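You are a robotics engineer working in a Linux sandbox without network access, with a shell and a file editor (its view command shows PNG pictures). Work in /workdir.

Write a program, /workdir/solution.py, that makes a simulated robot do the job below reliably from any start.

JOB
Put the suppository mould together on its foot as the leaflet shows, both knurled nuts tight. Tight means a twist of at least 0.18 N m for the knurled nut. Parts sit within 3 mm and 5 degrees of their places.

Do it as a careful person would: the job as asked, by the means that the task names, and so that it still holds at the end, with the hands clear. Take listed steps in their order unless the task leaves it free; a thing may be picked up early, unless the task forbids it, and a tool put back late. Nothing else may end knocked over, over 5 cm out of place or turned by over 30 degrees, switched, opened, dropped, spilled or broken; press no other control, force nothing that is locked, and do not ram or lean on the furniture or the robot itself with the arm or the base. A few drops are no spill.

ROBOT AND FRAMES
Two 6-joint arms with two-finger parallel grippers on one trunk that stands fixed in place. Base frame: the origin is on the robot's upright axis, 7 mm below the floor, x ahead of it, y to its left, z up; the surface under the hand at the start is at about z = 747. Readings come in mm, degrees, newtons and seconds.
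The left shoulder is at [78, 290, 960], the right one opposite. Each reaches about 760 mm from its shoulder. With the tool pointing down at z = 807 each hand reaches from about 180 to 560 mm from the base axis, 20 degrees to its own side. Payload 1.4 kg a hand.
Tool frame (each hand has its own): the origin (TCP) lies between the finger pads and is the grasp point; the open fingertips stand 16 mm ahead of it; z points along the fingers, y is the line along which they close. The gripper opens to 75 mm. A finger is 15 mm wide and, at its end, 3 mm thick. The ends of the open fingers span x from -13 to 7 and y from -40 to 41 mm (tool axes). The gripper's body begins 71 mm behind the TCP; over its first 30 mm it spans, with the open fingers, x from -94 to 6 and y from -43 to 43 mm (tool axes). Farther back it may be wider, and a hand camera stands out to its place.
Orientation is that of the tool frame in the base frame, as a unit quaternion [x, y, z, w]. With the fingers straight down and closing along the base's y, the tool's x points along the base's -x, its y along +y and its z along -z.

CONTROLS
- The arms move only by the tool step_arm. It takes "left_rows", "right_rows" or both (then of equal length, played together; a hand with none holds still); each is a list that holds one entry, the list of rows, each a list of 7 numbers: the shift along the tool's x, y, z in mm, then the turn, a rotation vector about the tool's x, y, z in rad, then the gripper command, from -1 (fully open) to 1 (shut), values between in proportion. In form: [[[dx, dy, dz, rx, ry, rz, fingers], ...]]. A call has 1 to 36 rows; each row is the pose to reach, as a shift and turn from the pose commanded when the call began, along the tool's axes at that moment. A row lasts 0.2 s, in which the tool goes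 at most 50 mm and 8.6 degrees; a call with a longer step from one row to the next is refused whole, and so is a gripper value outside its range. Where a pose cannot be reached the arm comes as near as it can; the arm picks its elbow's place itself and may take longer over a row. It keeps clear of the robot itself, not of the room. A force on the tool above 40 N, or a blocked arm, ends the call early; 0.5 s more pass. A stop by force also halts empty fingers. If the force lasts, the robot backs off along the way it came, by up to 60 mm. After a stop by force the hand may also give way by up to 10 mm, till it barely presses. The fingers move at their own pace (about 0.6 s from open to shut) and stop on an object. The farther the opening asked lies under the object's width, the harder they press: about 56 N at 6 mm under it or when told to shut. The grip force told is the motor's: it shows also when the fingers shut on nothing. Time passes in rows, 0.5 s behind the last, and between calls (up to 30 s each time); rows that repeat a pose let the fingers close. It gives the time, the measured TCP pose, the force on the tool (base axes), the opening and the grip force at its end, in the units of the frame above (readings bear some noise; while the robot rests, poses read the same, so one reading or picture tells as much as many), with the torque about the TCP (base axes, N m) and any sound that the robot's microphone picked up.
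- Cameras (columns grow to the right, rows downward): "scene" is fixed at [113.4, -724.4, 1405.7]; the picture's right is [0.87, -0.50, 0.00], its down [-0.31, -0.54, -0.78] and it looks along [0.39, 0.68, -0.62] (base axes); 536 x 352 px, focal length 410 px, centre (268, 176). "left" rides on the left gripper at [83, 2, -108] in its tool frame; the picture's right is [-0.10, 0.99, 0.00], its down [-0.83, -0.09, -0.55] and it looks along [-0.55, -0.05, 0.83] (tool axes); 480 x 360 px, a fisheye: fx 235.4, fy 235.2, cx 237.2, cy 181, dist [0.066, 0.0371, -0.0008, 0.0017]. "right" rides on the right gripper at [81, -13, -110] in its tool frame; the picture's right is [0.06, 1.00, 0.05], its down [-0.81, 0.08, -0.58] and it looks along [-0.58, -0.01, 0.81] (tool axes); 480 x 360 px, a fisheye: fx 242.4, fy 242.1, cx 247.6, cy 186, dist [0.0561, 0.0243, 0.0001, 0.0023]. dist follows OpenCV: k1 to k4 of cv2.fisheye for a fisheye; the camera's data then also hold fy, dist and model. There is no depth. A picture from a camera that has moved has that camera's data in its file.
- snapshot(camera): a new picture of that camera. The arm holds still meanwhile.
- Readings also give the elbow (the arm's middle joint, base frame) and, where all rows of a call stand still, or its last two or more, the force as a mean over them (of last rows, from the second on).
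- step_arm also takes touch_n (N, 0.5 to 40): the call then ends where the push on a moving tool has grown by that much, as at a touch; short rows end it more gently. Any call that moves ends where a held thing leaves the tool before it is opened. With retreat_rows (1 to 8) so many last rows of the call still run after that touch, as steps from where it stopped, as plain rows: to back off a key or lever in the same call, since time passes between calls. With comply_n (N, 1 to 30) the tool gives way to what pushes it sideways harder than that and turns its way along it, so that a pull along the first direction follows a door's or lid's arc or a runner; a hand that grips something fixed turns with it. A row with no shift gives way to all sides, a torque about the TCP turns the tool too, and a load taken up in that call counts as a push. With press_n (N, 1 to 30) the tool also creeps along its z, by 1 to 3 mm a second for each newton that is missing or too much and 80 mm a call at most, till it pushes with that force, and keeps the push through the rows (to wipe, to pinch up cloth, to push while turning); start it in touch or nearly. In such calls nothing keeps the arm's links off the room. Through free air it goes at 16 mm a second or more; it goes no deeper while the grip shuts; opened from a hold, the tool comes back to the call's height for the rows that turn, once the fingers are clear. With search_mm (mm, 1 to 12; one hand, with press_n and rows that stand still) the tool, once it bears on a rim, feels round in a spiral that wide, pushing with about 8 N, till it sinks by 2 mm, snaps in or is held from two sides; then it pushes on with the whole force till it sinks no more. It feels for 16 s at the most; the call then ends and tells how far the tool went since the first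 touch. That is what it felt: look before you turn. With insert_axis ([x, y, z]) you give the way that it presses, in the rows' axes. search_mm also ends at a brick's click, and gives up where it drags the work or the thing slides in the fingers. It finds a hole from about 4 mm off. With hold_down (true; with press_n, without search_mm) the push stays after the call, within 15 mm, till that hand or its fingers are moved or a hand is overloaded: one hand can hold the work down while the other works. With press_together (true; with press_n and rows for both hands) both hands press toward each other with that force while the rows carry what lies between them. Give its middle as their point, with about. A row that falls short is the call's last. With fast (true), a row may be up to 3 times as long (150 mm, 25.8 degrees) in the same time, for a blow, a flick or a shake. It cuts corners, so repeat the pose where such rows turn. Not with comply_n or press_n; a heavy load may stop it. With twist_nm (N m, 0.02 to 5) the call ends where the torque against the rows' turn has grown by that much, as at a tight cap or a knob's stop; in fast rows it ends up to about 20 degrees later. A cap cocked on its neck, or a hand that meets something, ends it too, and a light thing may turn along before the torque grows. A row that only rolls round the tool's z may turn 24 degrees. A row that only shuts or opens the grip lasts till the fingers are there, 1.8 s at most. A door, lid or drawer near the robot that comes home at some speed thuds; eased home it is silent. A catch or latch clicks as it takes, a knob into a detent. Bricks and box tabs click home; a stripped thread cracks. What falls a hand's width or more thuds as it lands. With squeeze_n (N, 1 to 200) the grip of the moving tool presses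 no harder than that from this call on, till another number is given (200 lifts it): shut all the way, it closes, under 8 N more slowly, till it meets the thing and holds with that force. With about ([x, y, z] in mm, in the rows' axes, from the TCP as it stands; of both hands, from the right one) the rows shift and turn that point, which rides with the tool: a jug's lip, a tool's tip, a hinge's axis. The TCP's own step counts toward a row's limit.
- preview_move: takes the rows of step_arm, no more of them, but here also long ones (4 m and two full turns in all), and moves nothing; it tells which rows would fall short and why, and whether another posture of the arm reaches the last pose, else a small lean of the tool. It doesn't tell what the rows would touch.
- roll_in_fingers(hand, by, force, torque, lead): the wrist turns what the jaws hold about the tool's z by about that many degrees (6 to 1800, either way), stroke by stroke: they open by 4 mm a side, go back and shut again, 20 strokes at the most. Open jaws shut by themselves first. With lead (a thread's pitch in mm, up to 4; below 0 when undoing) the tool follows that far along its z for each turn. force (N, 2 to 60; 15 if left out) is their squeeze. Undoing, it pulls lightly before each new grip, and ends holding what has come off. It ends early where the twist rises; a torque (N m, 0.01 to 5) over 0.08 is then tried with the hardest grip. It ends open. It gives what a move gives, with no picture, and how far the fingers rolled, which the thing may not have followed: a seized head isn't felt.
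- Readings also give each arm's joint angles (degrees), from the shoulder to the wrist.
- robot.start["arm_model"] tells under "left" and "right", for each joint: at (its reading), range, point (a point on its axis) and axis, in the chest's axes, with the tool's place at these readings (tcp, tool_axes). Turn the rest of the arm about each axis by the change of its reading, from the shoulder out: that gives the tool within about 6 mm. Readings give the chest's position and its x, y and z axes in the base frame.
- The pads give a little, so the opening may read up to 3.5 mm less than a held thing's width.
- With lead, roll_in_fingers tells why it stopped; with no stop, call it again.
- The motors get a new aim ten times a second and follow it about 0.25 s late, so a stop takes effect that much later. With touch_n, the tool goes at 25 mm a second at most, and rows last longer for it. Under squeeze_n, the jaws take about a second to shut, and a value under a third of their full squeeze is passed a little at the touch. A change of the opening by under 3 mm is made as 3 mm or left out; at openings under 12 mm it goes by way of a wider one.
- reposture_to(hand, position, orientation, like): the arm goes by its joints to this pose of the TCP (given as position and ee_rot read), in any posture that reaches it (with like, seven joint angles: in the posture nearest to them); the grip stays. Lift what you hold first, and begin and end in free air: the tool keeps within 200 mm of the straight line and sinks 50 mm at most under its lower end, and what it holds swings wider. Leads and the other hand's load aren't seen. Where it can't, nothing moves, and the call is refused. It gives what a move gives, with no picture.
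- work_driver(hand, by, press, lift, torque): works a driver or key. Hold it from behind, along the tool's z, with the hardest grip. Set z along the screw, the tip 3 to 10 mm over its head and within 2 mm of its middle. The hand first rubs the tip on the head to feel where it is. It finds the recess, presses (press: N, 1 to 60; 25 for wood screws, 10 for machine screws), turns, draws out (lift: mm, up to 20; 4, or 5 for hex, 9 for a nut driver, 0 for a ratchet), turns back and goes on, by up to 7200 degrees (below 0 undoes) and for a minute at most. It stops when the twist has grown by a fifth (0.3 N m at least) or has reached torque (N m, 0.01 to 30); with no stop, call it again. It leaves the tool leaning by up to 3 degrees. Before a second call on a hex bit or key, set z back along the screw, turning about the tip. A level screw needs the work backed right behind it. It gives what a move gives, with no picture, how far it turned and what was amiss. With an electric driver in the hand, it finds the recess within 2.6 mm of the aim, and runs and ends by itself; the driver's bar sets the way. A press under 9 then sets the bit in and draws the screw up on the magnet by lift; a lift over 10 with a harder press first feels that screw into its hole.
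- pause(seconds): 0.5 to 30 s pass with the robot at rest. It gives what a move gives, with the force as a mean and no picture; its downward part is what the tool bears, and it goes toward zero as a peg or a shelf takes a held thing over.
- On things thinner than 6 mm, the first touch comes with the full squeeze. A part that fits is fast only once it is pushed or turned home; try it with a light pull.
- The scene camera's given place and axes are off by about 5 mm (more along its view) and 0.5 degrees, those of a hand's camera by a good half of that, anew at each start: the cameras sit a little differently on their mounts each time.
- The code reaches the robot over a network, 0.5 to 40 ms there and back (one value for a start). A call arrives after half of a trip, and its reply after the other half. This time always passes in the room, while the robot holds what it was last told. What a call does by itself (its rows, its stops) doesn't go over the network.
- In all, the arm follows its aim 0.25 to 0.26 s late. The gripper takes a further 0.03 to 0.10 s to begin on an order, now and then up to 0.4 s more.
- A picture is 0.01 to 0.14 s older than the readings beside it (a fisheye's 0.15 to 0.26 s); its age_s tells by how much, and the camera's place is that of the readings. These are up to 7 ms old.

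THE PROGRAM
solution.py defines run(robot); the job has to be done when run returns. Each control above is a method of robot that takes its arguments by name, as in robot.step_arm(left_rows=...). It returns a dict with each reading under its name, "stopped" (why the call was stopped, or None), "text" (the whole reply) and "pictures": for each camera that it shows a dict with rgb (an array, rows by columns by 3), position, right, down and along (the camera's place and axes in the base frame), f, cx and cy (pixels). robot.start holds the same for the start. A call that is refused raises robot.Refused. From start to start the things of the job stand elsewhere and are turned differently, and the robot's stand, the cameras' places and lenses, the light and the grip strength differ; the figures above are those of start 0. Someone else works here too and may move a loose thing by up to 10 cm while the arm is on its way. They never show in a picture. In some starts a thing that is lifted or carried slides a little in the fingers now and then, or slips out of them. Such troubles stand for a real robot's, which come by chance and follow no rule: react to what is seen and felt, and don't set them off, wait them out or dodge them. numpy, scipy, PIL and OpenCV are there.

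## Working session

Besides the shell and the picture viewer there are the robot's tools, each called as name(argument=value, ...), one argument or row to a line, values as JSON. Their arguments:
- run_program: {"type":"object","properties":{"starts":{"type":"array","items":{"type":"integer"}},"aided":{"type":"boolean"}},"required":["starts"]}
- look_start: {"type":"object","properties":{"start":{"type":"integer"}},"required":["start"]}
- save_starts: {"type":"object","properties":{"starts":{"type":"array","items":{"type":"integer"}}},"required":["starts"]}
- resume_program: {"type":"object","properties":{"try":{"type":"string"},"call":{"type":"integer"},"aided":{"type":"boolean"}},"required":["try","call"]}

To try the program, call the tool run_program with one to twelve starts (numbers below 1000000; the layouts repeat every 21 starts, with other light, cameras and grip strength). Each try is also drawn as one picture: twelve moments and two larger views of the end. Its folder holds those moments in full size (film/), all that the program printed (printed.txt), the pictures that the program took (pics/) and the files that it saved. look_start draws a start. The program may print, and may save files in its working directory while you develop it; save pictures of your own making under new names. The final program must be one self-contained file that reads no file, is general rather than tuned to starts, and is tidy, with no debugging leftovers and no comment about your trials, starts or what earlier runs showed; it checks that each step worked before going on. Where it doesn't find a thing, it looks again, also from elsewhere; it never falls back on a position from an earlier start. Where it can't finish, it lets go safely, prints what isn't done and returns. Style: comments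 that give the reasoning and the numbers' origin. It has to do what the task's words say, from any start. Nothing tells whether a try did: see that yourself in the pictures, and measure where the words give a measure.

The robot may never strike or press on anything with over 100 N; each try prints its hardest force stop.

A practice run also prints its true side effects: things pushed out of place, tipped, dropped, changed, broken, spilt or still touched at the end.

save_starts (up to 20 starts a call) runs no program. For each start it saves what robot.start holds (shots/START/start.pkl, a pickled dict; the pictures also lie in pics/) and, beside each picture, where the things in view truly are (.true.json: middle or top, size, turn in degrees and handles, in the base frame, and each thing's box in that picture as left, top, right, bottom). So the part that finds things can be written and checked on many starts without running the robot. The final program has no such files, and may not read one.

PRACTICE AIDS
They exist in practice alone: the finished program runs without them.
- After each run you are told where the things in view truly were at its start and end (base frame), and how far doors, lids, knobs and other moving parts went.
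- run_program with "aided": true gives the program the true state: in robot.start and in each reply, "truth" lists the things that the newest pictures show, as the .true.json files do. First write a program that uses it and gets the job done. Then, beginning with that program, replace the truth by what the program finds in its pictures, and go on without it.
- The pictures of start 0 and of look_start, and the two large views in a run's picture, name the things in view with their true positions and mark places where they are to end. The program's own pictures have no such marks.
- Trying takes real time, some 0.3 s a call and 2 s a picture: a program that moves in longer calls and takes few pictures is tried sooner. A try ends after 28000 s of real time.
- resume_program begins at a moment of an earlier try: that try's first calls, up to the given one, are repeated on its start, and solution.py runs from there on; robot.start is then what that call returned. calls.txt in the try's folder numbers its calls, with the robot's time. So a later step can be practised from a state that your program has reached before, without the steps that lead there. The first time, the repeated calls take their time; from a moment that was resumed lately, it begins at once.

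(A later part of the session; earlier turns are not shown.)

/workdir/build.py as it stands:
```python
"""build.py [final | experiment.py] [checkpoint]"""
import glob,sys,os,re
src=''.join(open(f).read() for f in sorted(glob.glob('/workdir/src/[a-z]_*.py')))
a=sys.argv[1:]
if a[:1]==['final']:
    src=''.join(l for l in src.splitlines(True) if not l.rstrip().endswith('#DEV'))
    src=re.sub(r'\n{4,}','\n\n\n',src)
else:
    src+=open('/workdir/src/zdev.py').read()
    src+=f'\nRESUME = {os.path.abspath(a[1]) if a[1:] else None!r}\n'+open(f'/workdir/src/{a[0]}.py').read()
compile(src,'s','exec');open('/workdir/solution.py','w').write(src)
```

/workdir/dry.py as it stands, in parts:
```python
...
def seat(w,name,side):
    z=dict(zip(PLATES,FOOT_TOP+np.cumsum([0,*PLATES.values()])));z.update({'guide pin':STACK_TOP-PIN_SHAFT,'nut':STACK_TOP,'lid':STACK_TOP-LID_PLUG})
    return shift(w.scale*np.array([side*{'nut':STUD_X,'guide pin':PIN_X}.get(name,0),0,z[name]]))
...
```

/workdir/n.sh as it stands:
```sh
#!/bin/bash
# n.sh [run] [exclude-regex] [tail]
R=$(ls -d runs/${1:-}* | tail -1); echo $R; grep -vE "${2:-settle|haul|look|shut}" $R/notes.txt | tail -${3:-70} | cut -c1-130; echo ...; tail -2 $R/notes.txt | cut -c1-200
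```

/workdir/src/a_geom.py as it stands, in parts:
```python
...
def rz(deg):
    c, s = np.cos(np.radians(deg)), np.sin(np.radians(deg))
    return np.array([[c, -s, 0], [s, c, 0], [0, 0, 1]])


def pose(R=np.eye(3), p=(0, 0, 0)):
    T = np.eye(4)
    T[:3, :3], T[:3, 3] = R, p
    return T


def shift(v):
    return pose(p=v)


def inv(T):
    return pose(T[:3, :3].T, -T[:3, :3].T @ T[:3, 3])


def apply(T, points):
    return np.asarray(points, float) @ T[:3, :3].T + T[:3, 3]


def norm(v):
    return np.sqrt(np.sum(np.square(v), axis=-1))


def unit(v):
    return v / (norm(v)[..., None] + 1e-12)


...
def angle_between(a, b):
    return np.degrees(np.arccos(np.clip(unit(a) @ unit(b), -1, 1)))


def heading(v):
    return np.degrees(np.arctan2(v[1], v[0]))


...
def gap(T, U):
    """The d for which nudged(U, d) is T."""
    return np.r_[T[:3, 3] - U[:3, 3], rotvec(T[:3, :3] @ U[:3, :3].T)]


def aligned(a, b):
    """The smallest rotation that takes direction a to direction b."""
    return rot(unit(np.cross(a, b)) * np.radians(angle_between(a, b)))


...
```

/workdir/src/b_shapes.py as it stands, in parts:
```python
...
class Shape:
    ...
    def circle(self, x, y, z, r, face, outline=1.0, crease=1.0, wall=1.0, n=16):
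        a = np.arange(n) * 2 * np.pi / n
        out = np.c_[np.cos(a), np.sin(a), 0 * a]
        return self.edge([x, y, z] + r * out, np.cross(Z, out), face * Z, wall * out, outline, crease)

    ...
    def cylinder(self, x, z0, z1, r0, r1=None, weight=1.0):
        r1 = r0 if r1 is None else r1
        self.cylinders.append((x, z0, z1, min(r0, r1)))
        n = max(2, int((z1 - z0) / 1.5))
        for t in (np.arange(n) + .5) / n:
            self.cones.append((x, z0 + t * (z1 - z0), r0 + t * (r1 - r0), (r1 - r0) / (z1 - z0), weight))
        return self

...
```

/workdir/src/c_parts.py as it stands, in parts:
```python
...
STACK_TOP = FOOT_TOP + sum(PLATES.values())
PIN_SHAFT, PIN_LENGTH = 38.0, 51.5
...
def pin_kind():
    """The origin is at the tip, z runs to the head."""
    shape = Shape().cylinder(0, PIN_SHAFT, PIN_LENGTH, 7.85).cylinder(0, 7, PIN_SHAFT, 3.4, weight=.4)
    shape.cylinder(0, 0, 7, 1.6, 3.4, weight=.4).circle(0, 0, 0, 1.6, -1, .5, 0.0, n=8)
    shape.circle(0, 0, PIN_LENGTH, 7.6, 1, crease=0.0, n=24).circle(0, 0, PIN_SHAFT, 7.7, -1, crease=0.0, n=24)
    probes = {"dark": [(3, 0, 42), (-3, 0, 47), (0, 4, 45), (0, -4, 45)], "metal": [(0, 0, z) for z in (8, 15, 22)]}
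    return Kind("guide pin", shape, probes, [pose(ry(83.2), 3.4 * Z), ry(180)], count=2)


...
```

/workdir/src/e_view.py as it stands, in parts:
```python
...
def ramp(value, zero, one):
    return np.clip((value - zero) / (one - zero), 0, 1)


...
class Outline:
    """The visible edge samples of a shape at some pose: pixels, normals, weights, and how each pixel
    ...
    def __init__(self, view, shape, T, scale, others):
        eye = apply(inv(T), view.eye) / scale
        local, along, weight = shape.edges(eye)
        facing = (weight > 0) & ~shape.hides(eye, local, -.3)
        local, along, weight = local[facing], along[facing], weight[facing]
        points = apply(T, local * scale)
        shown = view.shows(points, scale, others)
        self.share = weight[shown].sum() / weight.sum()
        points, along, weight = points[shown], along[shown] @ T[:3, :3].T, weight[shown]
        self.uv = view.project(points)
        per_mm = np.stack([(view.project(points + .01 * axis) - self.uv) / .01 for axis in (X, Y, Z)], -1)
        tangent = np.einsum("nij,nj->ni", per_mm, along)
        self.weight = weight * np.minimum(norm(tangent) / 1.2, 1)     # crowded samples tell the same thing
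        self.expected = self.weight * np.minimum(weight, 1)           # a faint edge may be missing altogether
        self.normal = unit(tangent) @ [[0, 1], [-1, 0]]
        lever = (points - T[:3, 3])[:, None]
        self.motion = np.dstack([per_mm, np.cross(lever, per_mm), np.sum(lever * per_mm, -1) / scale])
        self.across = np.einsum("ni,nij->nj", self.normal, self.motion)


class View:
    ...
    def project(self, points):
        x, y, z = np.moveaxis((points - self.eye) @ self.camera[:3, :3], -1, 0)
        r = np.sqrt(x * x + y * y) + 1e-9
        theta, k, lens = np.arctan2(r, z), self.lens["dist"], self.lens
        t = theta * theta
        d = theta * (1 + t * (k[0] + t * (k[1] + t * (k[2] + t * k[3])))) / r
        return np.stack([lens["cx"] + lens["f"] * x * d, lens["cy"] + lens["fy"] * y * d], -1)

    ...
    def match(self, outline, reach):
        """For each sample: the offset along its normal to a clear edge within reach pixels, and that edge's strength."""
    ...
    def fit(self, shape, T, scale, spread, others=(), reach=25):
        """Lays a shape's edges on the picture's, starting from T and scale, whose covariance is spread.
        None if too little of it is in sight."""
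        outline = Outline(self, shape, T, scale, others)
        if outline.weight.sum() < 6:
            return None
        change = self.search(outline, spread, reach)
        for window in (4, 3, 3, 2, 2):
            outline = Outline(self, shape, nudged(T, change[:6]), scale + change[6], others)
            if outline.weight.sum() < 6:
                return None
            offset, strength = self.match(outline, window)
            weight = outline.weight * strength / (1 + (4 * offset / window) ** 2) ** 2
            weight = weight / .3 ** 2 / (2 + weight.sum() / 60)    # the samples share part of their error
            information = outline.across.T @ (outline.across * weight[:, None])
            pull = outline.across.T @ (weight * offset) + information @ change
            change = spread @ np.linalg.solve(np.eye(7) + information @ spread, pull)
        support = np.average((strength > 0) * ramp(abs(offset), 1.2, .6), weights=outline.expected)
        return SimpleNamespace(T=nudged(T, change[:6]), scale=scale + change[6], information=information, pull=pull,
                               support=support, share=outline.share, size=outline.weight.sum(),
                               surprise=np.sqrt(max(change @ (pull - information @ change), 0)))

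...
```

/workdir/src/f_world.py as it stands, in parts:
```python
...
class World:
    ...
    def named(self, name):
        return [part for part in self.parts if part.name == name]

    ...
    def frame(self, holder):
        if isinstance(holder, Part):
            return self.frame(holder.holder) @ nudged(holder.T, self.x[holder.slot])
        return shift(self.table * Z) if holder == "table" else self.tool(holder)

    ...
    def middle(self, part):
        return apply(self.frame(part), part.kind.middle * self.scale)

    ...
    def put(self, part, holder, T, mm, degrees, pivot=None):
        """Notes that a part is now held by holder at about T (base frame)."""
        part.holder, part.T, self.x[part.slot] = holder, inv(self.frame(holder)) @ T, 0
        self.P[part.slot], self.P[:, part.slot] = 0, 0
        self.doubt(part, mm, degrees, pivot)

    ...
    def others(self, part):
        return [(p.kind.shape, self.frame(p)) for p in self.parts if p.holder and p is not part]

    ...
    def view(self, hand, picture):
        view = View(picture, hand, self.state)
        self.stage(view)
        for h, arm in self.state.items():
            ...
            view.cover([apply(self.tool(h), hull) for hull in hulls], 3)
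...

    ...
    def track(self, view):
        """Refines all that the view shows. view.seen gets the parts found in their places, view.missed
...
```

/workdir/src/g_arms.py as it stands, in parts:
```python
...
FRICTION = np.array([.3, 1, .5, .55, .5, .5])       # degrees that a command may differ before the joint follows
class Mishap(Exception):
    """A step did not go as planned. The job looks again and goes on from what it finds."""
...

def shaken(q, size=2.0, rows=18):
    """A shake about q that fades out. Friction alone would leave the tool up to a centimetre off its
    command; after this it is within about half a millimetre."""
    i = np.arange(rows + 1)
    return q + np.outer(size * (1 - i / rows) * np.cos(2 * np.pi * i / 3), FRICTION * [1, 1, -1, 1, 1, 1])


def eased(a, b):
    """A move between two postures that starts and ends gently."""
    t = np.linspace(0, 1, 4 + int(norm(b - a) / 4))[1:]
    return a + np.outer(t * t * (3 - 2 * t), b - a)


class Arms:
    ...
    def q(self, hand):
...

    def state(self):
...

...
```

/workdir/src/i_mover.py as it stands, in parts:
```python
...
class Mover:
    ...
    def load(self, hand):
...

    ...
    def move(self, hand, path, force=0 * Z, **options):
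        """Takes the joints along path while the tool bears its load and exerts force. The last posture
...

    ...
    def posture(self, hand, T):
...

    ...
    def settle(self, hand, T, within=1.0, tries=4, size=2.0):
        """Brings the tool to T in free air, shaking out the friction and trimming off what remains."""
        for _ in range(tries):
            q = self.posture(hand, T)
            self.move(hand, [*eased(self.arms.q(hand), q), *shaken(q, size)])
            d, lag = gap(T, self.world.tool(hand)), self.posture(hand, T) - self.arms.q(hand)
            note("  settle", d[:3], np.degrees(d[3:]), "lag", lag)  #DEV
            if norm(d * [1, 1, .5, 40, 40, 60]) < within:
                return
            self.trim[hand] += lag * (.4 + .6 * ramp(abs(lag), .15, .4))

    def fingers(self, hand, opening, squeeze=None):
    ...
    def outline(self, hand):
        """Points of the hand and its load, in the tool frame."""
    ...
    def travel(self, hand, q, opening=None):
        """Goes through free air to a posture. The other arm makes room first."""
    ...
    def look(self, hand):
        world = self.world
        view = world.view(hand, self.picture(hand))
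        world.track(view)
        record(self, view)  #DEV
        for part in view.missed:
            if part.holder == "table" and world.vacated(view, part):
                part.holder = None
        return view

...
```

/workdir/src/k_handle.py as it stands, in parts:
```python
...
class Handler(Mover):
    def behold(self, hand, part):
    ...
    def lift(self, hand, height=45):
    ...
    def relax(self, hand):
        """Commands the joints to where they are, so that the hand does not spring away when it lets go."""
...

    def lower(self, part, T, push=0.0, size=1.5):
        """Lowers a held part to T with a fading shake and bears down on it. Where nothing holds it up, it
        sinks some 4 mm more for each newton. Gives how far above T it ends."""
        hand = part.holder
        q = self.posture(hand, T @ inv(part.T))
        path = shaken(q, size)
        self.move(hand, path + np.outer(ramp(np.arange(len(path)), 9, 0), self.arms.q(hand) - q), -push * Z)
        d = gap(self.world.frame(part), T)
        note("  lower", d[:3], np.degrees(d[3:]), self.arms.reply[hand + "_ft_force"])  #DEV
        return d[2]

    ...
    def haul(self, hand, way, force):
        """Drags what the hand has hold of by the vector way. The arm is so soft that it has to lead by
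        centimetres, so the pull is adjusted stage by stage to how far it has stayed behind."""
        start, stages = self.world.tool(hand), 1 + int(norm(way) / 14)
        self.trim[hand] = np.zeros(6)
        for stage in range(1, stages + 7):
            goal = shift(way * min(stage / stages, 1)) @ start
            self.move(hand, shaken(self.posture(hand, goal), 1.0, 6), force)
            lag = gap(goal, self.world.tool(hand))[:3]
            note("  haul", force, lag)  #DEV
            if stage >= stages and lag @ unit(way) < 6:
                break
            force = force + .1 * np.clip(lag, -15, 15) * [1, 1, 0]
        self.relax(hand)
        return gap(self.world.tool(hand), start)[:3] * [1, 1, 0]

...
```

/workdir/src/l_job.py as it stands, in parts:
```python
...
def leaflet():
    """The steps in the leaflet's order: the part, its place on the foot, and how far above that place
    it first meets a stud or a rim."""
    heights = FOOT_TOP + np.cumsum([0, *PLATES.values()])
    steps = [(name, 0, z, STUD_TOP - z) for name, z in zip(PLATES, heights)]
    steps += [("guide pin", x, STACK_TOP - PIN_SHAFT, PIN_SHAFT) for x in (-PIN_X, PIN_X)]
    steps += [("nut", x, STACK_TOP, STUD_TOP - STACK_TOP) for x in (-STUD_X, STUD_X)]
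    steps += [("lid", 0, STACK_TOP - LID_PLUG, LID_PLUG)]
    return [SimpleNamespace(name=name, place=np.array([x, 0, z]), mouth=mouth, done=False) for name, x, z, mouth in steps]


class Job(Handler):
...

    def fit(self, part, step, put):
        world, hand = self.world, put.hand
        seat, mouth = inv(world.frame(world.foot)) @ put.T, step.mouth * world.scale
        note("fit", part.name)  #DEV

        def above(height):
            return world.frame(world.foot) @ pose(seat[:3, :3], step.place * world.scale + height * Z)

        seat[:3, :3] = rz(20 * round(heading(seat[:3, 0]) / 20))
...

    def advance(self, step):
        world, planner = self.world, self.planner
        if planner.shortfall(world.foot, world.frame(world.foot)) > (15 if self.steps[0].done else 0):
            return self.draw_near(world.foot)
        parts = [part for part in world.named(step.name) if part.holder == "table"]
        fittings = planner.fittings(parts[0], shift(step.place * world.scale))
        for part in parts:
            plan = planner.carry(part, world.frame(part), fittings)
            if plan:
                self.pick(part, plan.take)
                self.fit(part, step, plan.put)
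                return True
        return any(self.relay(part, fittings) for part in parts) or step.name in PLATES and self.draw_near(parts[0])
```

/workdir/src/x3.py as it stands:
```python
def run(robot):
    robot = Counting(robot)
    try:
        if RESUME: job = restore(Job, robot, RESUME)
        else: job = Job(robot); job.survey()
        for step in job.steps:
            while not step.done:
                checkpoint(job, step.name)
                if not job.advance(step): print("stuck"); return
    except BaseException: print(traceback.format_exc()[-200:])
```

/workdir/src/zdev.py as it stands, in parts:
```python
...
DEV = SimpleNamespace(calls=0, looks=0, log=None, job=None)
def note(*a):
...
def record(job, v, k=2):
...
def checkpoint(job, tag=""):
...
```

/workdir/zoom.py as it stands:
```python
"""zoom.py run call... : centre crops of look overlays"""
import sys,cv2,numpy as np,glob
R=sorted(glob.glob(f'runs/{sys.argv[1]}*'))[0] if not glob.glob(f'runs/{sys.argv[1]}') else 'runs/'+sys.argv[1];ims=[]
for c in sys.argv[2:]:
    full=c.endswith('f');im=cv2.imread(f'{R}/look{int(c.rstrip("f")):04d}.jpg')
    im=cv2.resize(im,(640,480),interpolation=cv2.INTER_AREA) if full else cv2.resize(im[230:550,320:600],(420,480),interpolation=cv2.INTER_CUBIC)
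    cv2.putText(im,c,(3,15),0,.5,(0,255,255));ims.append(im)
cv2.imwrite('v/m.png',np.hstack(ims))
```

```bash
cd /workdir && ./n.sh "" "settle|look|lower"
```

```text
runs/018_start12
200 RES 0 0 [ 1.35  0.15 -0.97] [ 1.02  0.06 -1.42 -0.33 -0.04] [  1.3    1.01 -10.06  -0.44   0.02]
210 RES 0 0 [1.05 0.48 1.58] [ 1.93  0.74  1.62 -0.51  0.05] [ 1.09  0.95 -6.71 -0.48 -0.02]
217 RES 0 0 [0.97 0.93 1.07] [ 1.78  1.12  1.17 -0.55 -0.13] [ 0.39  3.05 -0.96 -0.23 -0.18]
224 RES 0 1 [1.15 1.06 1.31] [ 1.35  1.13  1.43 -0.41 -0.01] [ 0.81  3.45 -1.08 -0.23 -0.28]
231 RES 0 1 [ 0.76  1.91 -0.99] [ 1.14  1.74 -0.76 -0.47  0.01] [ 1.13  0.97 -6.51 -0.67  0.01]
239 RES 0 -1 [ 2.03 -1.09  1.95] [ 3.02 -1.23  2.53 -0.68  0.07] [ 1.27  0.92 -4.62 -0.54  0.09]
246 RES 2 0 [2.33 0.13 1.84] [ 1.65  0.04  1.79 -0.44 -0.16] [ 1.45  1.66 -1.49 -0.09 -0.3 ]
253 RES -2 0 [-0.16  1.22  0.08] [ 0.84  1.15  0.16 -0.45  0.16] [ 1.05  0.85 -6.33 -0.87  0.09]
260 RES 0 2 [ 0.79  1.43 -0.91] [ 0.79  1.12 -1.39 -0.5  -0.07] [ 1.16  1.   -4.88 -0.61  0.01]
267 RES 0 -2 [ 1.65 -1.02  2.1 ] [ 2.62 -0.84  2.26 -0.55  0.12] [ 2.13  1.2  -1.25 -0.39  0.02]
274 RES 3 0 [ 3.35 -0.62  3.38] [ 2.67 -0.96  3.36 -0.53 -0.08] [ 2.38  2.86 -1.42 -0.19 -0.33]
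281 RES -3 0 [-1.28  0.32  1.83] [-0.02  0.53  1.93 -0.47  0.17] [-0.84  3.33 -1.41 -0.36  0.04]
288 RES 0 4 [ 0.29  3.16 -1.19] [ 0.34  2.71 -1.24 -0.26 -0.12] [ 0.34  3.86 -1.46 -0.26 -0.15]
295 RES 0 -3 [ 2.14 -4.14  3.12] [ 3.11 -4.18  3.24 -0.56  0.23] [ 1.13  1.02 -3.66 -0.41  0.04]
...
295 RES 0 -3 [ 2.14 -4.14  3.12] [ 3.11 -4.18  3.24 -0.56  0.23] [ 1.13  1.02 -3.66 -0.41  0.04]
296   lower [-0.04 -0.42 -2.23] [-0.06  0.2   0.02] [1.0, 0.8, -3.3]
```

```bash
cd /workdir && python3 - <<'E'
s=open('src/i_mover.py').read()
s=s.replace('''        world.track(view)
        record(self, view)  #DEV''','''        keep(self, view)  #DEV
        world.track(view)
        record(self, view)  #DEV''')
open('src/i_mover.py','w').write(s)
s=open('src/zdev.py').read()
s+='''def keep(job, v):
    w = job.world
    pickle.dump(dict(x=w.x, P=w.P, mounts=w.mounts, state={h: vars(a) for h, a in w.state.items()}, hand=v.hand, parts=[("foot" if isinstance(p.holder, Part) else p.holder, p.T) for p in w.parts],
                     lens={**v.lens, "rgb": cv2.imencode(".jpg", v.lens["rgb"], [1, 97, cv2.IMWRITE_JPEG_SAMPLING_FACTOR, cv2.IMWRITE_JPEG_SAMPLING_FACTOR_444])[1]}), open(f"look{DEV.calls:04d}.pkl", "wb"))
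'''
open('src/zdev.py','w').write(s)
s=open('src/g_arms.py').read()
i=s.index('def shaken');j=s.index('def eased')
s=s[:i]+'''def shaken(a, b, size=2.0, rows=6, fade=18):
    """From a to b in so many rows, with a shake that then fades out. Friction alone would leave the
    tool up to a centimetre off its command; after this it is within about half a millimetre."""
    i = np.arange(rows + fade + 1)
    swing = size * ramp(i, rows + fade, rows) * np.cos(2 * np.pi * i / 3)
    return b + np.outer(ramp(i, rows, 0), a - b) + np.outer(swing, FRICTION * [1, 1, -1, 1, 1, 1])


'''+s[j:]
open('src/g_arms.py','w').write(s)
s=open('src/i_mover.py').read()
s=s.replace('''            q = self.posture(hand, T)
            self.move(hand, [*eased(self.arms.q(hand), q), *shaken(q, size)])''','''            self.move(hand, shaken(self.arms.q(hand), self.posture(hand, T), size))''')
open('src/i_mover.py','w').write(s)
s=open('src/k_handle.py').read()
s=s.replace('''        q = self.posture(hand, T @ inv(part.T))
        path = shaken(q, size)
        self.move(hand, path + np.outer(ramp(np.arange(len(path)), 9, 0), self.arms.q(hand) - q), -push * Z)
''','''        self.move(hand, shaken(self.arms.q(hand), self.posture(hand, T @ inv(part.T)), size), -push * Z)
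''').replace("push=0.0, size=1.5","push=0.0, size=2.0").replace("shaken(self.posture(hand, goal), 1.0, 6)","shaken(self.arms.q(hand), self.posture(hand, goal), 1.0, 3, 6)")
open('src/k_handle.py','w').write(s)
E
cat > lk.py <<'E'
"""offline replay of one kept look"""
from dev import *
load(globals(),'j')
START=pickle.load(open('v/w0.pkl','rb'))['start']
def look(run,call,track=True):
    d=pickle.load(open(sorted(glob.glob(f'runs/{run}' if '_' in run else f'runs/{run}*'))[0]+f'/look{call:04d}.pkl','rb'));st={h:SimpleNamespace(**a) for h,a in d['state'].items()}
    w=World(SimpleNamespace(robot=SimpleNamespace(start=START),state=lambda:st));w.x,w.P,w.mounts=d['x'],d['P'],d['mounts']
    for p,(h,T) in zip(w.parts,d['parts']): p.holder,p.T=w.foot if h=='foot' else h,T
    v=w.view(d['hand'],{**d['lens'],'rgb':cv2.imdecode(d['lens']['rgb'],1)})
    if track: w.track(v)
    return w,v
def crop(w,v,c,r=30,size=400,parts=None,bare=False,fits=False):
    k=size/(2*r*v.lens['f']/norm(c-v.eye));c=v.project(c)
    M=np.array([[-k,0,size/2+k*c[0]],[0,-k,size/2+k*c[1]]]);im=cv2.warpAffine(np.ascontiguousarray(v.lens['rgb'][...,::-1]),M,(size,size),flags=cv2.INTER_CUBIC)
    im=(255*(im/max(np.percentile(im,99.5),60)).clip(0,1)**.8).astype(np.uint8)
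    for p in parts or w.parts:
        if not p.holder: continue
        o=Outline(v,p.kind.shape,v.fits[p].T if fits and v.fits[p] else w.frame(p),w.scale,[] if bare else w.others(p))
        if not len(o.uv): continue
        off,st=v.match(o,2)
        for u,a,b in zip(o.uv,off,st): cv2.circle(im,tuple(np.round(M@np.r_[u,1]).astype(int)),1,(0,0,255) if b>0 and abs(a)<.9 else (255,255,0) if b>0 else (255,0,255),-1)
    return im
E
sed -i 's/for dx, dy in \[.*\]:/for dx, dy in [(0,0),(0,0),(0,0),(1,1),(1,1),(1,1),(2,2),(-1,1),(1,-1)]:/' src/x4.py; python3 build.py x4 runs/016_start12/ck194.pkl
```

```text
(no output)
```

resume_program(
  try="016_start12",
  call=194,
)

```text
start 12: the program ran to its end; ended at 791 s after 67 calls; force stops 0; side effects: sm tips is still touched; picture: runs/019_start12/film.png
truly, at the start (base frame, mm): tip plate middle [353.0, 78.0, 756.0], turned -83.0 degrees; barrel plate middle [563.0, -298.0, 758.0], turned 5.0 degrees; pouring frame middle [498.0, 152.0, 754.0], turned 173.0 degrees; guide pin middle [510.0, 254.0, 755.0], turned -18.0 degrees; guide pin middle [437.0, -142.0, 755.0], turned 52.0 degrees; dust lid middle [438.0, -403.0, 762.0], turned 6.0 degrees; knurled nut middle [420.0, -179.0, 763.0], turned -170.0 degrees; knurled nut middle [344.0, -170.0, 763.0], turned -20.0 degrees; pin block middle [437.0, -3.0, 766.0], turned -79.0 degrees; mould foot middle [563.0, -134.0, 782.0], turned -90.0 degrees
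truly, at the end (base frame, mm): tip plate middle [482.0, -193.0, 830.0], turned -83.0 degrees; barrel plate middle [348.0, -562.0, 758.0], turned 0.0 degrees; pouring frame middle [498.0, 152.0, 754.0], turned 173.0 degrees; guide pin middle [510.0, 254.0, 755.0], turned -18.0 degrees; guide pin middle [449.0, 319.0, 755.0], turned 88.0 degrees; dust lid middle [438.0, -403.0, 762.0], turned 6.0 degrees; knurled nut middle [266.0, 2.0, 763.0], turned -170.0 degrees; knurled nut middle [344.0, -170.0, 763.0], turned -20.0 degrees; mould foot middle [483.0, -193.0, 782.0], turned -83.0 degrees; pin block middle [437.0, -3.0, 766.0], turned -79.0 degrees; leaflet middle [749.0, -58.0, 872.0], turned -88.0 degrees
```

```bash
cd /workdir && ./n.sh "" "settle|look|lower"; python3 - <<'E'
from lk import *
import re
L=[l for l in open(sorted(glob.glob('runs/019*'))[0]+'/notes.txt') if 'RES' in l]
c=min(L,key=lambda l:float(re.findall(r'-?\d+\.\d*',l)[-3]));c=int(c.split()[0]);print(c)
w,v=look('019',c);F=w.frame(w.foot);s=np.sign(apply(inv(F),v.eye)[0]);print(apply(inv(F),v.eye),w.scale,np.degrees(gap(w.foot.T,pose(rz(heading(w.foot.T[:3,0]))))[3:]),w.foot.T[2,3])
cv2.imwrite('v/m.png',np.hstack([crop(w,v,apply(F,p),r,bare=b) for p,r,b in (([78*s,0,67],10,True),([105*s,35,16],20,0),([105*s,-35,16],20,0),([0,40*np.sign(apply(inv(F),v.eye)[1]),16],20,0))]))
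E
```

```text
runs/019_start12
203 RES 0 0 [ 1.04  1.42 -1.27] [ 0.96  1.19 -1.41 -0.35  0.14] [ 1.34  0.98 -8.81 -0.44  0.03]
211 RES 0 0 [ 0.89  1.27 -1.4 ] [ 1.09  1.27 -1.46 -0.42  0.15] [ 1.19  0.95 -8.19 -0.54  0.05]
218 RES 0 0 [ 0.99  0.72 -1.3 ] [ 1.07  0.96 -1.42 -0.38  0.21] [ 1.14  1.08 -9.57 -0.4   0.04]
225 RES 1 1 [ 1.05  3.63 -0.7 ] [ 1.41  3.65 -0.74 -0.18 -0.07] [ 1.31  4.15 -0.91 -0.22 -0.2 ]
232 RES 1 1 [ 1.28  1.43 -2.24] [ 1.14  0.97 -2.43 -0.22  0.08] [ 1.35  1.03 -7.31 -0.31  0.03]
239 RES 1 1 [ 1.68  2.38 -0.89] [ 1.76  2.06 -0.99 -0.28  0.06] [ 1.97  4.62 -1.11 -0.33 -0.07]
246 RES 2 2 [ 2.21  3.81 -0.89] [ 1.85  3.64 -0.91 -0.28 -0.29] [ 2.57  5.36 -1.12 -0.24 -0.23]
253 RES -1 1 [ 0.23  1.46 -1.33] [ 0.94  1.16 -1.63 -0.45  0.17] [ 1.29  1.01 -9.22 -0.6   0.05]
260 RES 1 -1 [ 1.08  1.1  -1.81] [ 1.21  0.75 -2.03 -0.17  0.07] [ 1.24  1.   -8.28 -0.27  0.02]
...
260 RES 1 -1 [ 1.08  1.1  -1.81] [ 1.21  0.75 -2.03 -0.17  0.07] [ 1.24  1.   -8.28 -0.27  0.02]
261   lower [-0.23 -0.66  0.87] [-0.12  0.15 -0.04] [-1.0, -0.6, -3.1]
218
[-80.8   -9.68 182.5 ] 0.9940361871904897 [ 0.02 -0.01 -0.  ] 0.13394587838065897
```

View /workdir/v/m.png

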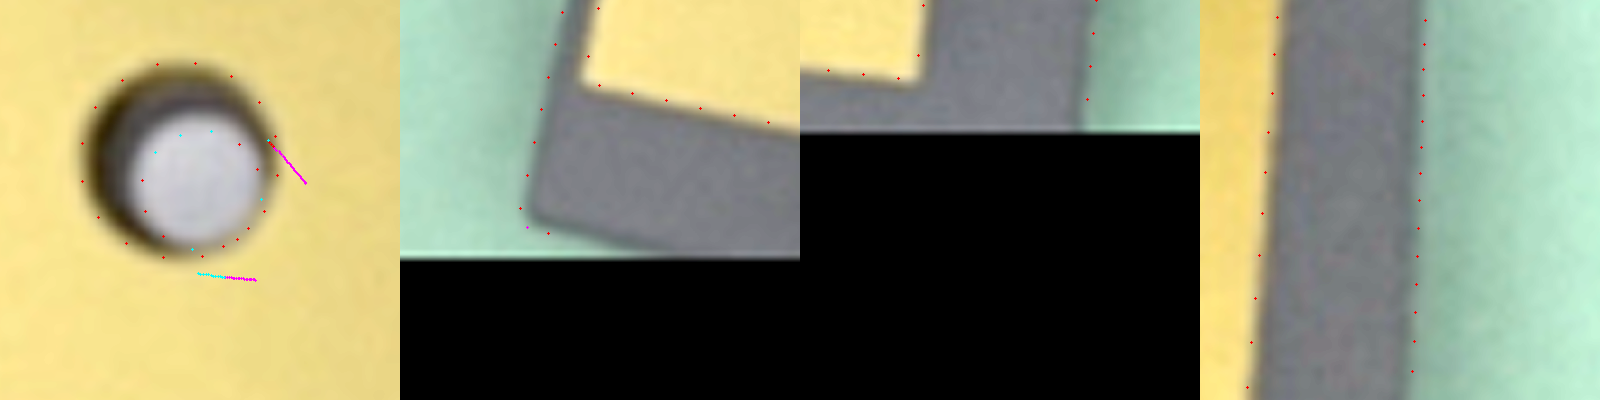

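```bash
cd /workdir && python3 - <<'E'
s=open('src/l_job.py').read()
i=s.index('    def fit(self');j=s.index('    def advance')
s=s[:i]+'''    def seat(self, part, step, offset=0 * Z):
        """The pose of a part at an offset from its place, turned as it is now as far as it may be."""
        foot = self.world.frame(self.world.foot)
        R = foot[:3, :3].T @ self.world.frame(part)[:3, :3]
        R = aligned(R[:, 2], Z) @ R if part.kind.round else rz(180 * (R[0, 0] < 0))
        return foot @ pose(R, step.place * self.world.scale + offset)

    def offset(self, part, step):
        """How far a part is from its place, along the foot's axes."""
        return apply(inv(self.world.frame(self.world.foot)), self.world.frame(part)[:3, 3]) - step.place * self.world.scale

    def engage(self, part, step, depth):
        """Gets a held part started on its studs or in its hole, till it is in by depth. After a miss the aim
        is corrected by what the camera shows, and it also spirals outward in case that is itself off."""
        hand, mouth = part.holder, step.mouth * self.world.scale
        self.settle(hand, self.seat(part, step, (mouth + 7) * Z) @ inv(part.T))
        self.behold(hand, part)
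        correction = np.zeros(3)
        for attempt in range(10):
            aim = rz(137 * attempt) @ X * .8 * np.sqrt(max(attempt - 1, 0))
            for push in (1.0, 3.5):
                self.lower(part, self.seat(part, step, aim + correction + mouth * Z), push)
            self.behold(hand, part)
            offset = self.offset(part, step)
            note("  engage", attempt, aim[:2], offset - mouth * Z, angle_between(self.world.frame(part)[:3, 2], Z))  #DEV
            if offset[2] < mouth - depth and norm(offset[:2]) < 3.5:
                return
            correction += .6 * np.clip(aim - offset, -3, 3) * [1, 1, 0]
            self.lower(part, self.seat(part, step, (mouth + 5) * Z))
        raise Mishap(f"the {part.name} does not go in")

    def fit(self, part, step, put):
        world, hand, mouth = self.world, put.hand, step.mouth * self.world.scale
        note("fit", part.name)  #DEV
        self.travel(hand, self.posture(hand, shift((mouth + 25) * Z) @ put.T @ inv(part.T)))
        self.behold(hand, part)
        checkpoint(self, "over " + part.name)  #DEV
        if part.name == "nut":
            raise SystemExit
        self.engage(part, step, 4)
        rest = 9 if part.name == "guide pin" else 0
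        for height in np.linspace(mouth - 5, rest, 2 + int(mouth / 20))[1:]:
            self.lower(part, self.seat(part, step, height * Z), 2.0)
        self.relax(hand)
        self.fingers(hand, put.opening)
        world.put(part, world.foot, self.seat(part, step), [.5, .5, 3], .5)
        self.lift(hand, 60)
        self.look(hand)
        note("  seated", self.offset(part, step))  #DEV
        step.done = True

'''+s[j:]
s=s.replace("STUD_TOP - z) for","STUD_TOP - 1 - z) for").replace("STUD_TOP - STACK_TOP)","STUD_TOP - 1 - STACK_TOP)")
open('src/l_job.py','w').write(s)
E
sed -i 's/        for step in job.steps:/        for a, b in zip(job.steps, leaflet()): a.mouth = b.mouth\n        for step in job.steps:/' src/x3.py
python3 build.py x3 runs/016_start12/ck180.pkl
```

```text
(no output)
```

resume_program(
  try="016_start12",
  call=180,
)

```text
start 12: the program ran to its end; ended at 1109 s after 186 calls; force stops 0; side effects: sm pin1 is still touched; picture: runs/020_start12/film.png
truly, at the start (base frame, mm): tip plate middle [353.0, 78.0, 756.0], turned -83.0 degrees; barrel plate middle [563.0, -298.0, 758.0], turned 5.0 degrees; pouring frame middle [498.0, 152.0, 754.0], turned 173.0 degrees; guide pin middle [510.0, 254.0, 755.0], turned -18.0 degrees; guide pin middle [437.0, -142.0, 755.0], turned 52.0 degrees; dust lid middle [438.0, -403.0, 762.0], turned 6.0 degrees; knurled nut middle [420.0, -179.0, 763.0], turned -170.0 degrees; knurled nut middle [344.0, -170.0, 763.0], turned -20.0 degrees; pin block middle [437.0, -3.0, 766.0], turned -79.0 degrees; mould foot middle [563.0, -134.0, 782.0], turned -90.0 degrees
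truly, at the end (base frame, mm): tip plate middle [483.0, -193.0, 773.0], turned -84.0 degrees; barrel plate middle [483.0, -194.0, 788.0], turned 97.0 degrees; pouring frame middle [483.0, -193.0, 802.0], turned 97.0 degrees; guide pin middle [489.0, -247.0, 795.0], turned 56.0 degrees; guide pin middle [477.0, -133.0, 862.0], turned 1.0 degrees; dust lid middle [438.0, -403.0, 762.0], turned 6.0 degrees; knurled nut middle [266.0, 2.0, 763.0], turned -170.0 degrees; knurled nut middle [344.0, -170.0, 763.0], turned -20.0 degrees; mould foot middle [483.0, -193.0, 782.0], turned -83.0 degrees; pin block middle [437.0, -3.0, 766.0], turned -79.0 degrees; leaflet middle [749.0, -58.0, 872.0], turned -88.0 degrees
behold(hand, part)
    ~~~~~~~~~~~^^^^^^^^^^^^
  File "solution.py", line 1486, in behold
    raise Mishap(f"the {part.name} is not where it was")
<run_path>.Mishap: the guide pin is not where it was
```

```bash
cd /workdir && ./n.sh "" "settle|look|shut|in hand" 80
```

```text
runs/020_start12
180 CHECKPOINT tip plate
180 pick right tip plate 0 0
192 fit tip plate
194 CHECKPOINT over tip plate
198   lower [-0.25  0.74 -0.9 ] [0.22 0.28 0.13] [-1.0, -0.2, -3.3]
199   lower [-1.55  0.89 -9.15] [ 0.42  0.84 -0.05] [1.6, 0.3, -3.1]
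200   engage 0 [0. 0.] [ 1.16  0.9  -9.44] 0.82
201   lower [ 0.14 -0.77  7.32] [-0.8  -0.21 -0.17] [0.2, 1.1, 0.8]
202   lower [-1.08  0.61 -4.01] [ 0.4   0.29 -0.05] [0.3, 0.8, -2.3]
203   lower [-0.25  0.77 -0.06] [ 0.41  0.14 -0.22] [-1.3, 0.2, -2.5]
207   seated [ 0.75 -0.1  -0.48]
207 CHECKPOINT barrel plate
207 pick right barrel plate 0 0
218 fit barrel plate
220 CHECKPOINT over barrel plate
226   lower [-1.07  1.09 -2.23] [0.15 0.08 0.05] [2.3, 0.4, -2.7]
227   lower [-1.62  1.29 -7.73] [0.43 0.74 0.12] [1.6, 1.3, -2.2]
228   engage 0 [0. 0.] [ 1.06  0.93 -8.14] 0.73
229   lower [-0.26  0.04  9.53] [-0.05 -0.02 -0.01] [0.4, 0.3, 3.3]
230   lower [ 0.17 -0.59  0.19] [-0.31  0.05 -0.16] [1.9, 1.7, -0.6]
234   seated [-0.13  0.32 -0.3 ]
234 CHECKPOINT pouring frame
234 pick left pouring frame 0 0
245 set down pouring frame [340.   -40.   748.74]
249   lower [ 0.92 -1.48  2.7 ] [-0.52 -0.06 -0.02] [-1.3, -0.2, -0.9]
253 CHECKPOINT pouring frame
253 pick right pouring frame 0 0
265 fit pouring frame
267 CHECKPOINT over pouring frame
271   lower [-1.7   0.79 -3.53] [ 0.15  0.45 -0.03] [-1.8, -0.4, -2.6]
272   lower [-1.8   0.95 -9.08] [0.28 0.94 0.12] [1.8, -0.7, -1.1]
273   engage 0 [0. 0.] [ 1.16  0.86 -9.16] 0.79
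274   lower [-0.51 -0.06 -1.06] [-0.16  0.1  -0.1 ] [-0.7, 0.8, -0.3]
278   seated [-0.05  0.62 -1.52]
278 CHECKPOINT guide pin
278 pick left guide pin 0 0
291 set down guide pin [ 320.   -105.57  751.78]
296   lower [ 0.71 -0.24  1.15] [-0.33  0.01 -0.04] [-1.2, -1.0, -0.2]
300 CHECKPOINT guide pin
300 pick right guide pin -30 0
313 fit guide pin
316 CHECKPOINT over guide pin
319   lower [ 0.63  0.47 -0.11] [ 0.   -0.01  0.11] [-0.9, -0.2, -0.1]
320   lower [ 0.21  0.72 -0.65] [0.25 0.05 0.1 ] [0.2, 0.0, 1.8]
321   engage 0 [0. 0.] [ 0.89 -0.65  0.19] 0.22
322   lower [ 0.81 -0.21  0.59] [-0.22 -0.1   0.02] [0.8, 0.5, -0.8]
323   lower [-0.82  0.68 -1.46] [-0.06  0.32  0.27] [-0.5, -0.6, 0.1]
324   lower [-0.87  1.76 -7.51] [0.56 0.8  0.18] [1.4, 0.1, -1.2]
325   engage 1 [-0.  0.] [ 0.32  1.53 -7.91] 0.99
326   lower [-1.34 -0.56 -3.62] [-0.    0.39 -0.16] [0.5, 0.6, 0.0]
327   lower [-1.    0.36 -3.53] [0.1  0.43 0.04] [1.5, -0.2, -1.3]
331   seated [-0.41  0.4   0.1 ]
331 CHECKPOINT guide pin
331 pick left guide pin 0 0
343 set down guide pin [440.   345.57 751.6 ]
347   lower [0.96 0.19 1.13] [-0.17 -0.12  0.02] [-0.3, 0.2, -0.3]
351 CHECKPOINT guide pin
351 pick left guide pin -30 0
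363 fit guide pin
...
363 fit guide pin
366   look l pour:0.95/0.8/2.2 !guid:0.35/0.5/1.0
```

```bash
cd /workdir && grep -E "^(31[0-9]|32[0-5]|36[0-9]) .*look" runs/020_start12/notes.txt | cut -c1-150; python3 zoom.py 020 318 325 366f
```

```text
311   look r !pour:1.00/0.1/1.0 pin :0.96/0.8/0.9 nut:0.95/0.5/2.9 !nut:1.00/0.2/0.2 !guid:0.52/0.6/2.5
313   look r pin :0.98/0.8/1.3 nut:0.97/1.0/1.3 !nut:0.87/0.2/0.4 guid:0.76/0.5/1.7
316   look r !foot:0.91/0.1/1.5 pour:0.98/0.7/2.6 guid:0.74/0.5/0.8
318   look r foot:0.95/0.2/0.9 pour:0.97/0.7/1.3 guid:0.77/0.5/0.5
321   look r foot:0.89/0.2/1.2 pour:0.97/0.7/1.4 guid:0.78/0.5/0.3
325   look r foot:0.90/0.2/0.9 pour:0.80/0.7/2.0 guid:0.81/0.4/0.5
361   look l !guid:0.48/0.6/1.3
363   look l !guid:0.47/0.5/2.4
366   look l pour:0.95/0.8/2.2 !guid:0.35/0.5/1.0
```

View /workdir/v/m.png

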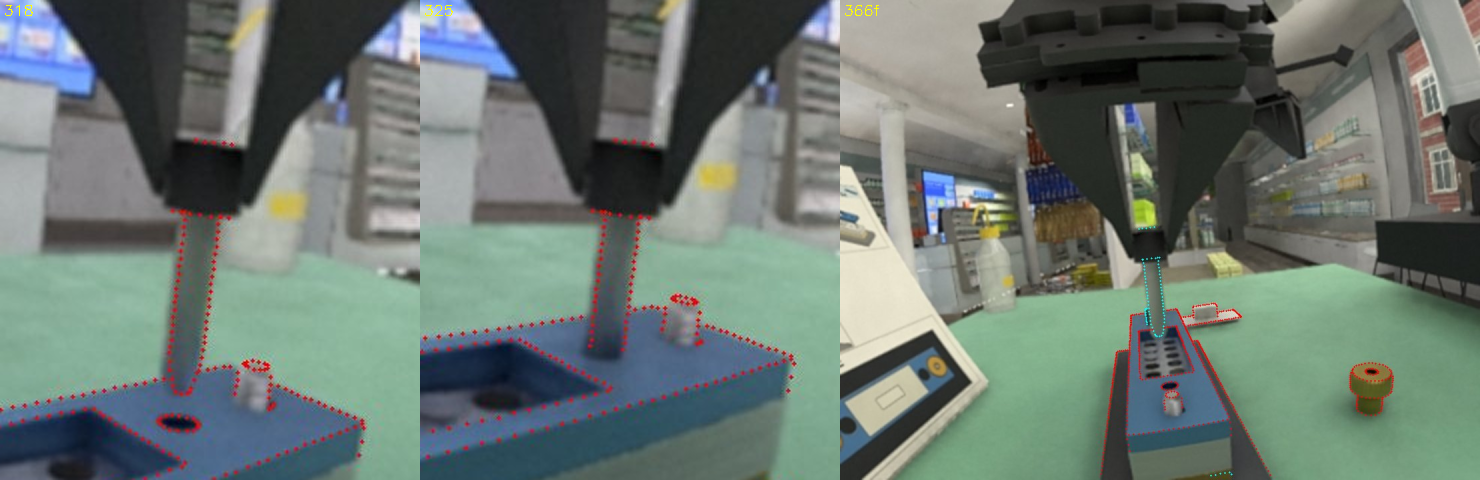

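```bash
cd /workdir && python3 - <<'E'
from lk import *
ims=[]
for c in (318,366,361,363,356,311):
    try: w,v=look('020',c)
    except Exception as e: w,v=look('020',c+1)
    p=min(w.named('guide pin'),key=lambda p:norm(w.middle(p)-v.eye))
    ims.append(crop(w,v,w.middle(p),30,420,[p],fits=True))
    if c in(318,366):
        F=w.frame(w.foot);s=min([apply(F,[x*78,0,63]) for x in(1,-1)],key=lambda s:norm(s-w.middle(p)));ims.append(crop(w,v,s,12,420))
cv2.imwrite('v/m.png',np.vstack([np.hstack(ims[:4]),np.hstack(ims[4:])]))
E
```

```text
Traceback (most recent call last):
  File "<stdin>", line 4, in <module>
  File "/workdir/lk.py", line 6, in look
    d=pickle.load(open(sorted(glob.glob(f'runs/{run}' if '_' in run else f'runs/{run}*'))[0]+f'/look{call:04d}.pkl','rb'));st={h:SimpleNamespace(**a) for h,a in d['state'].items()}
                  ~~~~^^^^^^^^^^^^^^^^^^^^^^^^^^^^^^^^^^^^^^^^^^^^^^^^^^^^^^^^^^^^^^^^^^^^^^^^^^^^^^^^^^^^^^^^^^^^^^^^^^^
FileNotFoundError: [Errno 2] No such file or directory: 'runs/020_start12/look0356.pkl'

During handling of the above exception, another exception occurred:

Traceback (most recent call last):
  File "<stdin>", line 5, in <module>
  File "/workdir/lk.py", line 6, in look
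    d=pickle.load(open(sorted(glob.glob(f'runs/{run}' if '_' in run else f'runs/{run}*'))[0]+f'/look{call:04d}.pkl','rb'));st={h:SimpleNamespace(**a) for h,a in d['state'].items()}
                  ~~~~^^^^^^^^^^^^^^^^^^^^^^^^^^^^^^^^^^^^^^^^^^^^^^^^^^^^^^^^^^^^^^^^^^^^^^^^^^^^^^^^^^^^^^^^^^^^^^^^^^^
FileNotFoundError: [Errno 2] No such file or directory: 'runs/020_start12/look0357.pkl'
```

View /workdir/v/m.png

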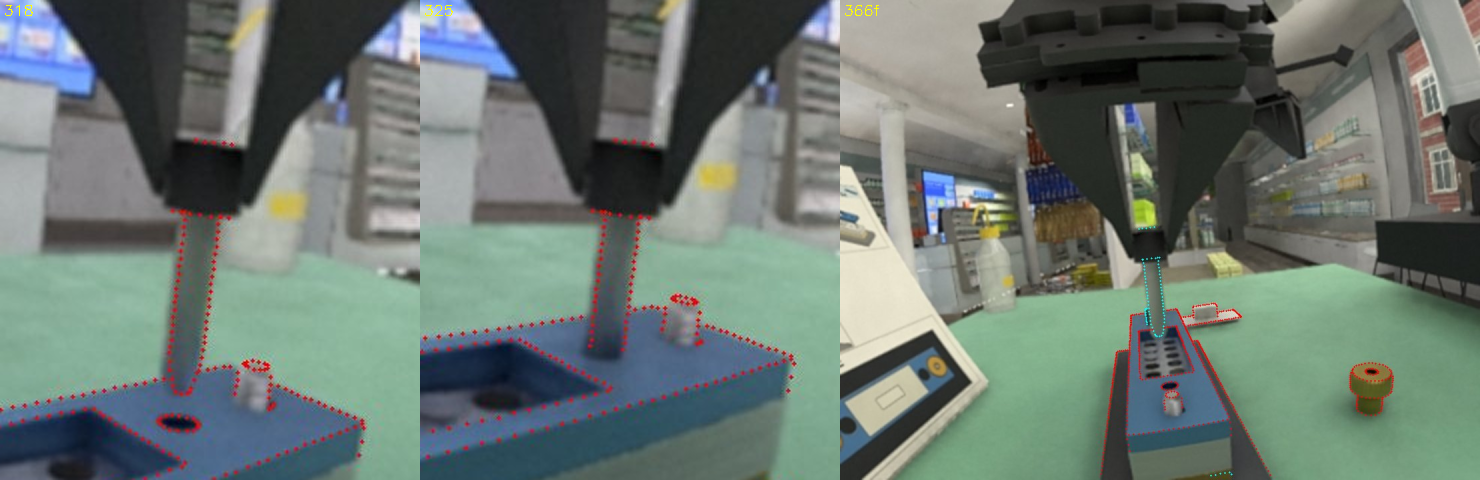

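```bash
cd /workdir && python3 - <<'E'
s=open('lk.py').read()
s=s.replace("""    d=pickle.load(open(sorted(glob.glob(f'runs/{run}' if '_' in run else f'runs/{run}*'))[0]+f'/look{call:04d}.pkl','rb'))""","""    f=min(glob.glob((f'runs/{run}' if '_' in run else f'runs/{run}*')+'/look*.pkl'),key=lambda f:abs(int(f[-8:-4])-call));d=pickle.load(open(f,'rb'))""")
open('lk.py','w').write(s)
E
cat > t11.py <<'E'
from lk import *
ims=[]
for c in (318,366,361,363,357,311):
    w,v=look('020',c)
    p=min(w.named('guide pin'),key=lambda p:norm(w.middle(p)-v.eye));print(c,v.fits[p].support,v.fits[p].verdict)
    ims.append(crop(w,v,w.middle(p),30,400,[p],fits=True))
    if c in(318,366):
        F=w.frame(w.foot);s=min([apply(F,[x*78,0,63]) for x in(1,-1)],key=lambda s:norm(s-w.middle(p)));ims.append(crop(w,v,s,12,400))
cv2.imwrite('v/m.png',np.vstack([np.hstack(ims[:4]),np.hstack(ims[4:])]))
E
python3 t11.py
```

```text
318 0.7637076262450019 0.7637076262450019
366 0.3521262763403569 0.3521262763403569
361 0.5436310065008075 0.5436310065008075
363 0.4800275142445361 0.4800275142445361
357 0.753705038093553 0.753705038093553
311 0.512919316954355 0.512919316954355
```

View /workdir/v/m.png

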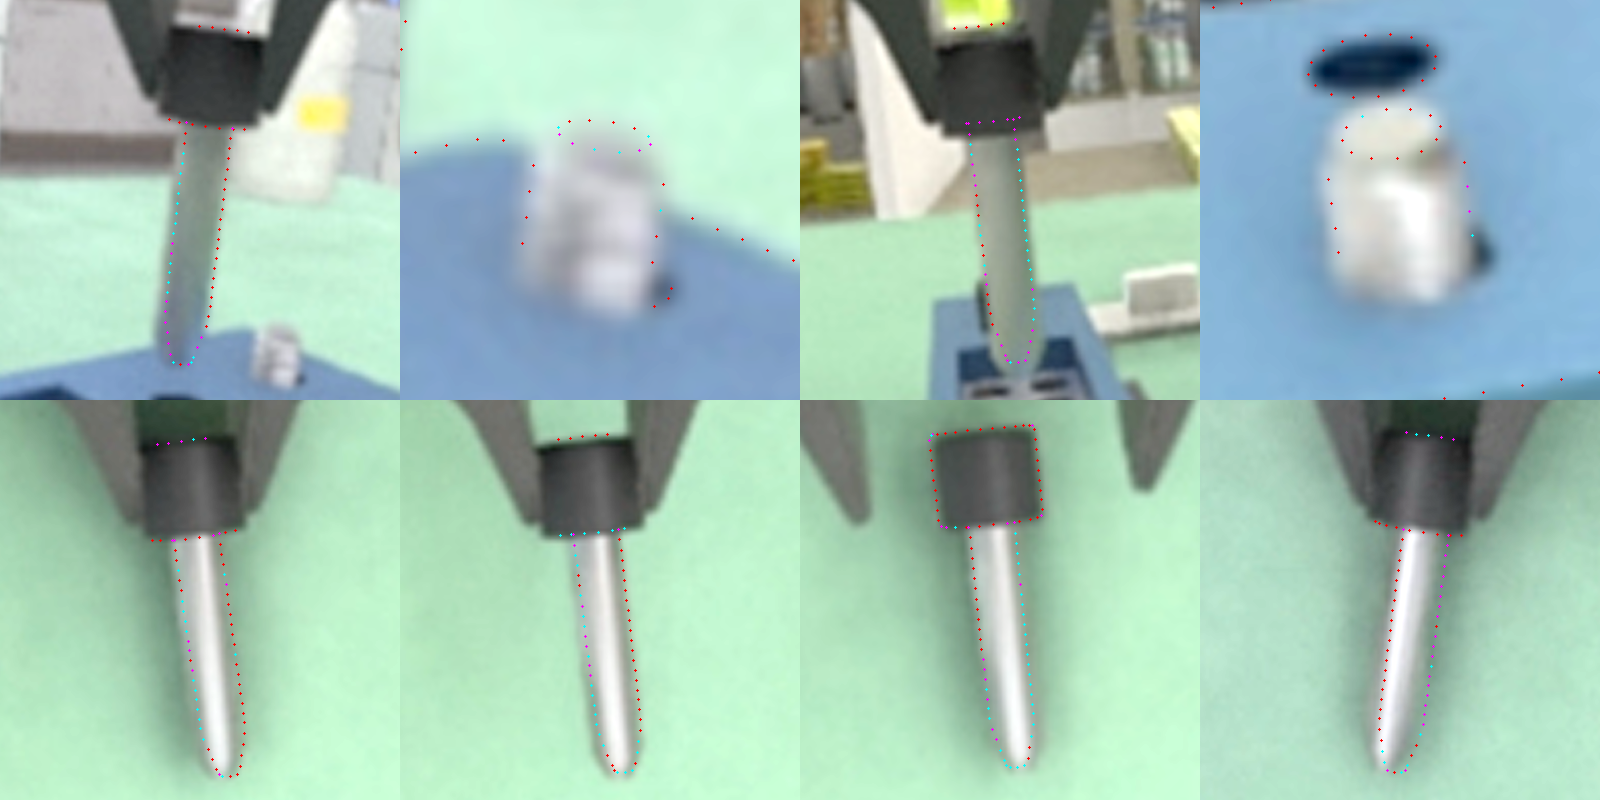

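```bash
cd /workdir && python3 - <<'E'
s=open('src/c_parts.py').read()
s=s.replace("cylinder(0, 7, PIN_SHAFT, 3.4, weight=.4)","cylinder(0, 5.5, PIN_SHAFT, 3.75, weight=.4)").replace("shape.cylinder(0, 0, 7, 1.6, 3.4, weight=.4).circle(0, 0, 0, 1.6,","shape.cylinder(0, 0, 5.5, 1.9, 3.75, weight=.4).circle(0, 0, 0, 1.9,")
open('src/c_parts.py','w').write(s)
s=open('src/e_view.py').read()
s=s.replace('''        self.normal = unit(tangent)''','''        self.slack = np.maximum(1, .9 * view.lens["f"] / norm(points - view.eye))   # from close by, chamfers and glints count
        self.normal = unit(tangent)''')
s=s.replace("(1 + (4 * offset / window) ** 2) ** 2","(1 + (4 * offset / window / outline.slack) ** 2) ** 2 / outline.slack")
s=s.replace("ramp(abs(offset), 1.2, .6)","ramp(abs(offset) / outline.slack, 1.2, .6)")
s=s.replace("offset, strength = self.match(outline, window)","offset, strength = self.match(outline, window + round(outline.slack.mean() - 1))")
open('src/e_view.py','w').write(s)
E
python3 t11.py; python3 build.py x3 runs/020_start12/ck351.pkl
```

```text
318 0.8286991587270683 0.8286991587270683
366 0.521094316919182 0.521094316919182
361 0.5592737637429168 0.5592737637429168
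363 0.8672610945019111 0.8672610945019111
357 0.8089833157823993 0.8089833157823993
311 0.28600146314845254 0.28600146314845254
```

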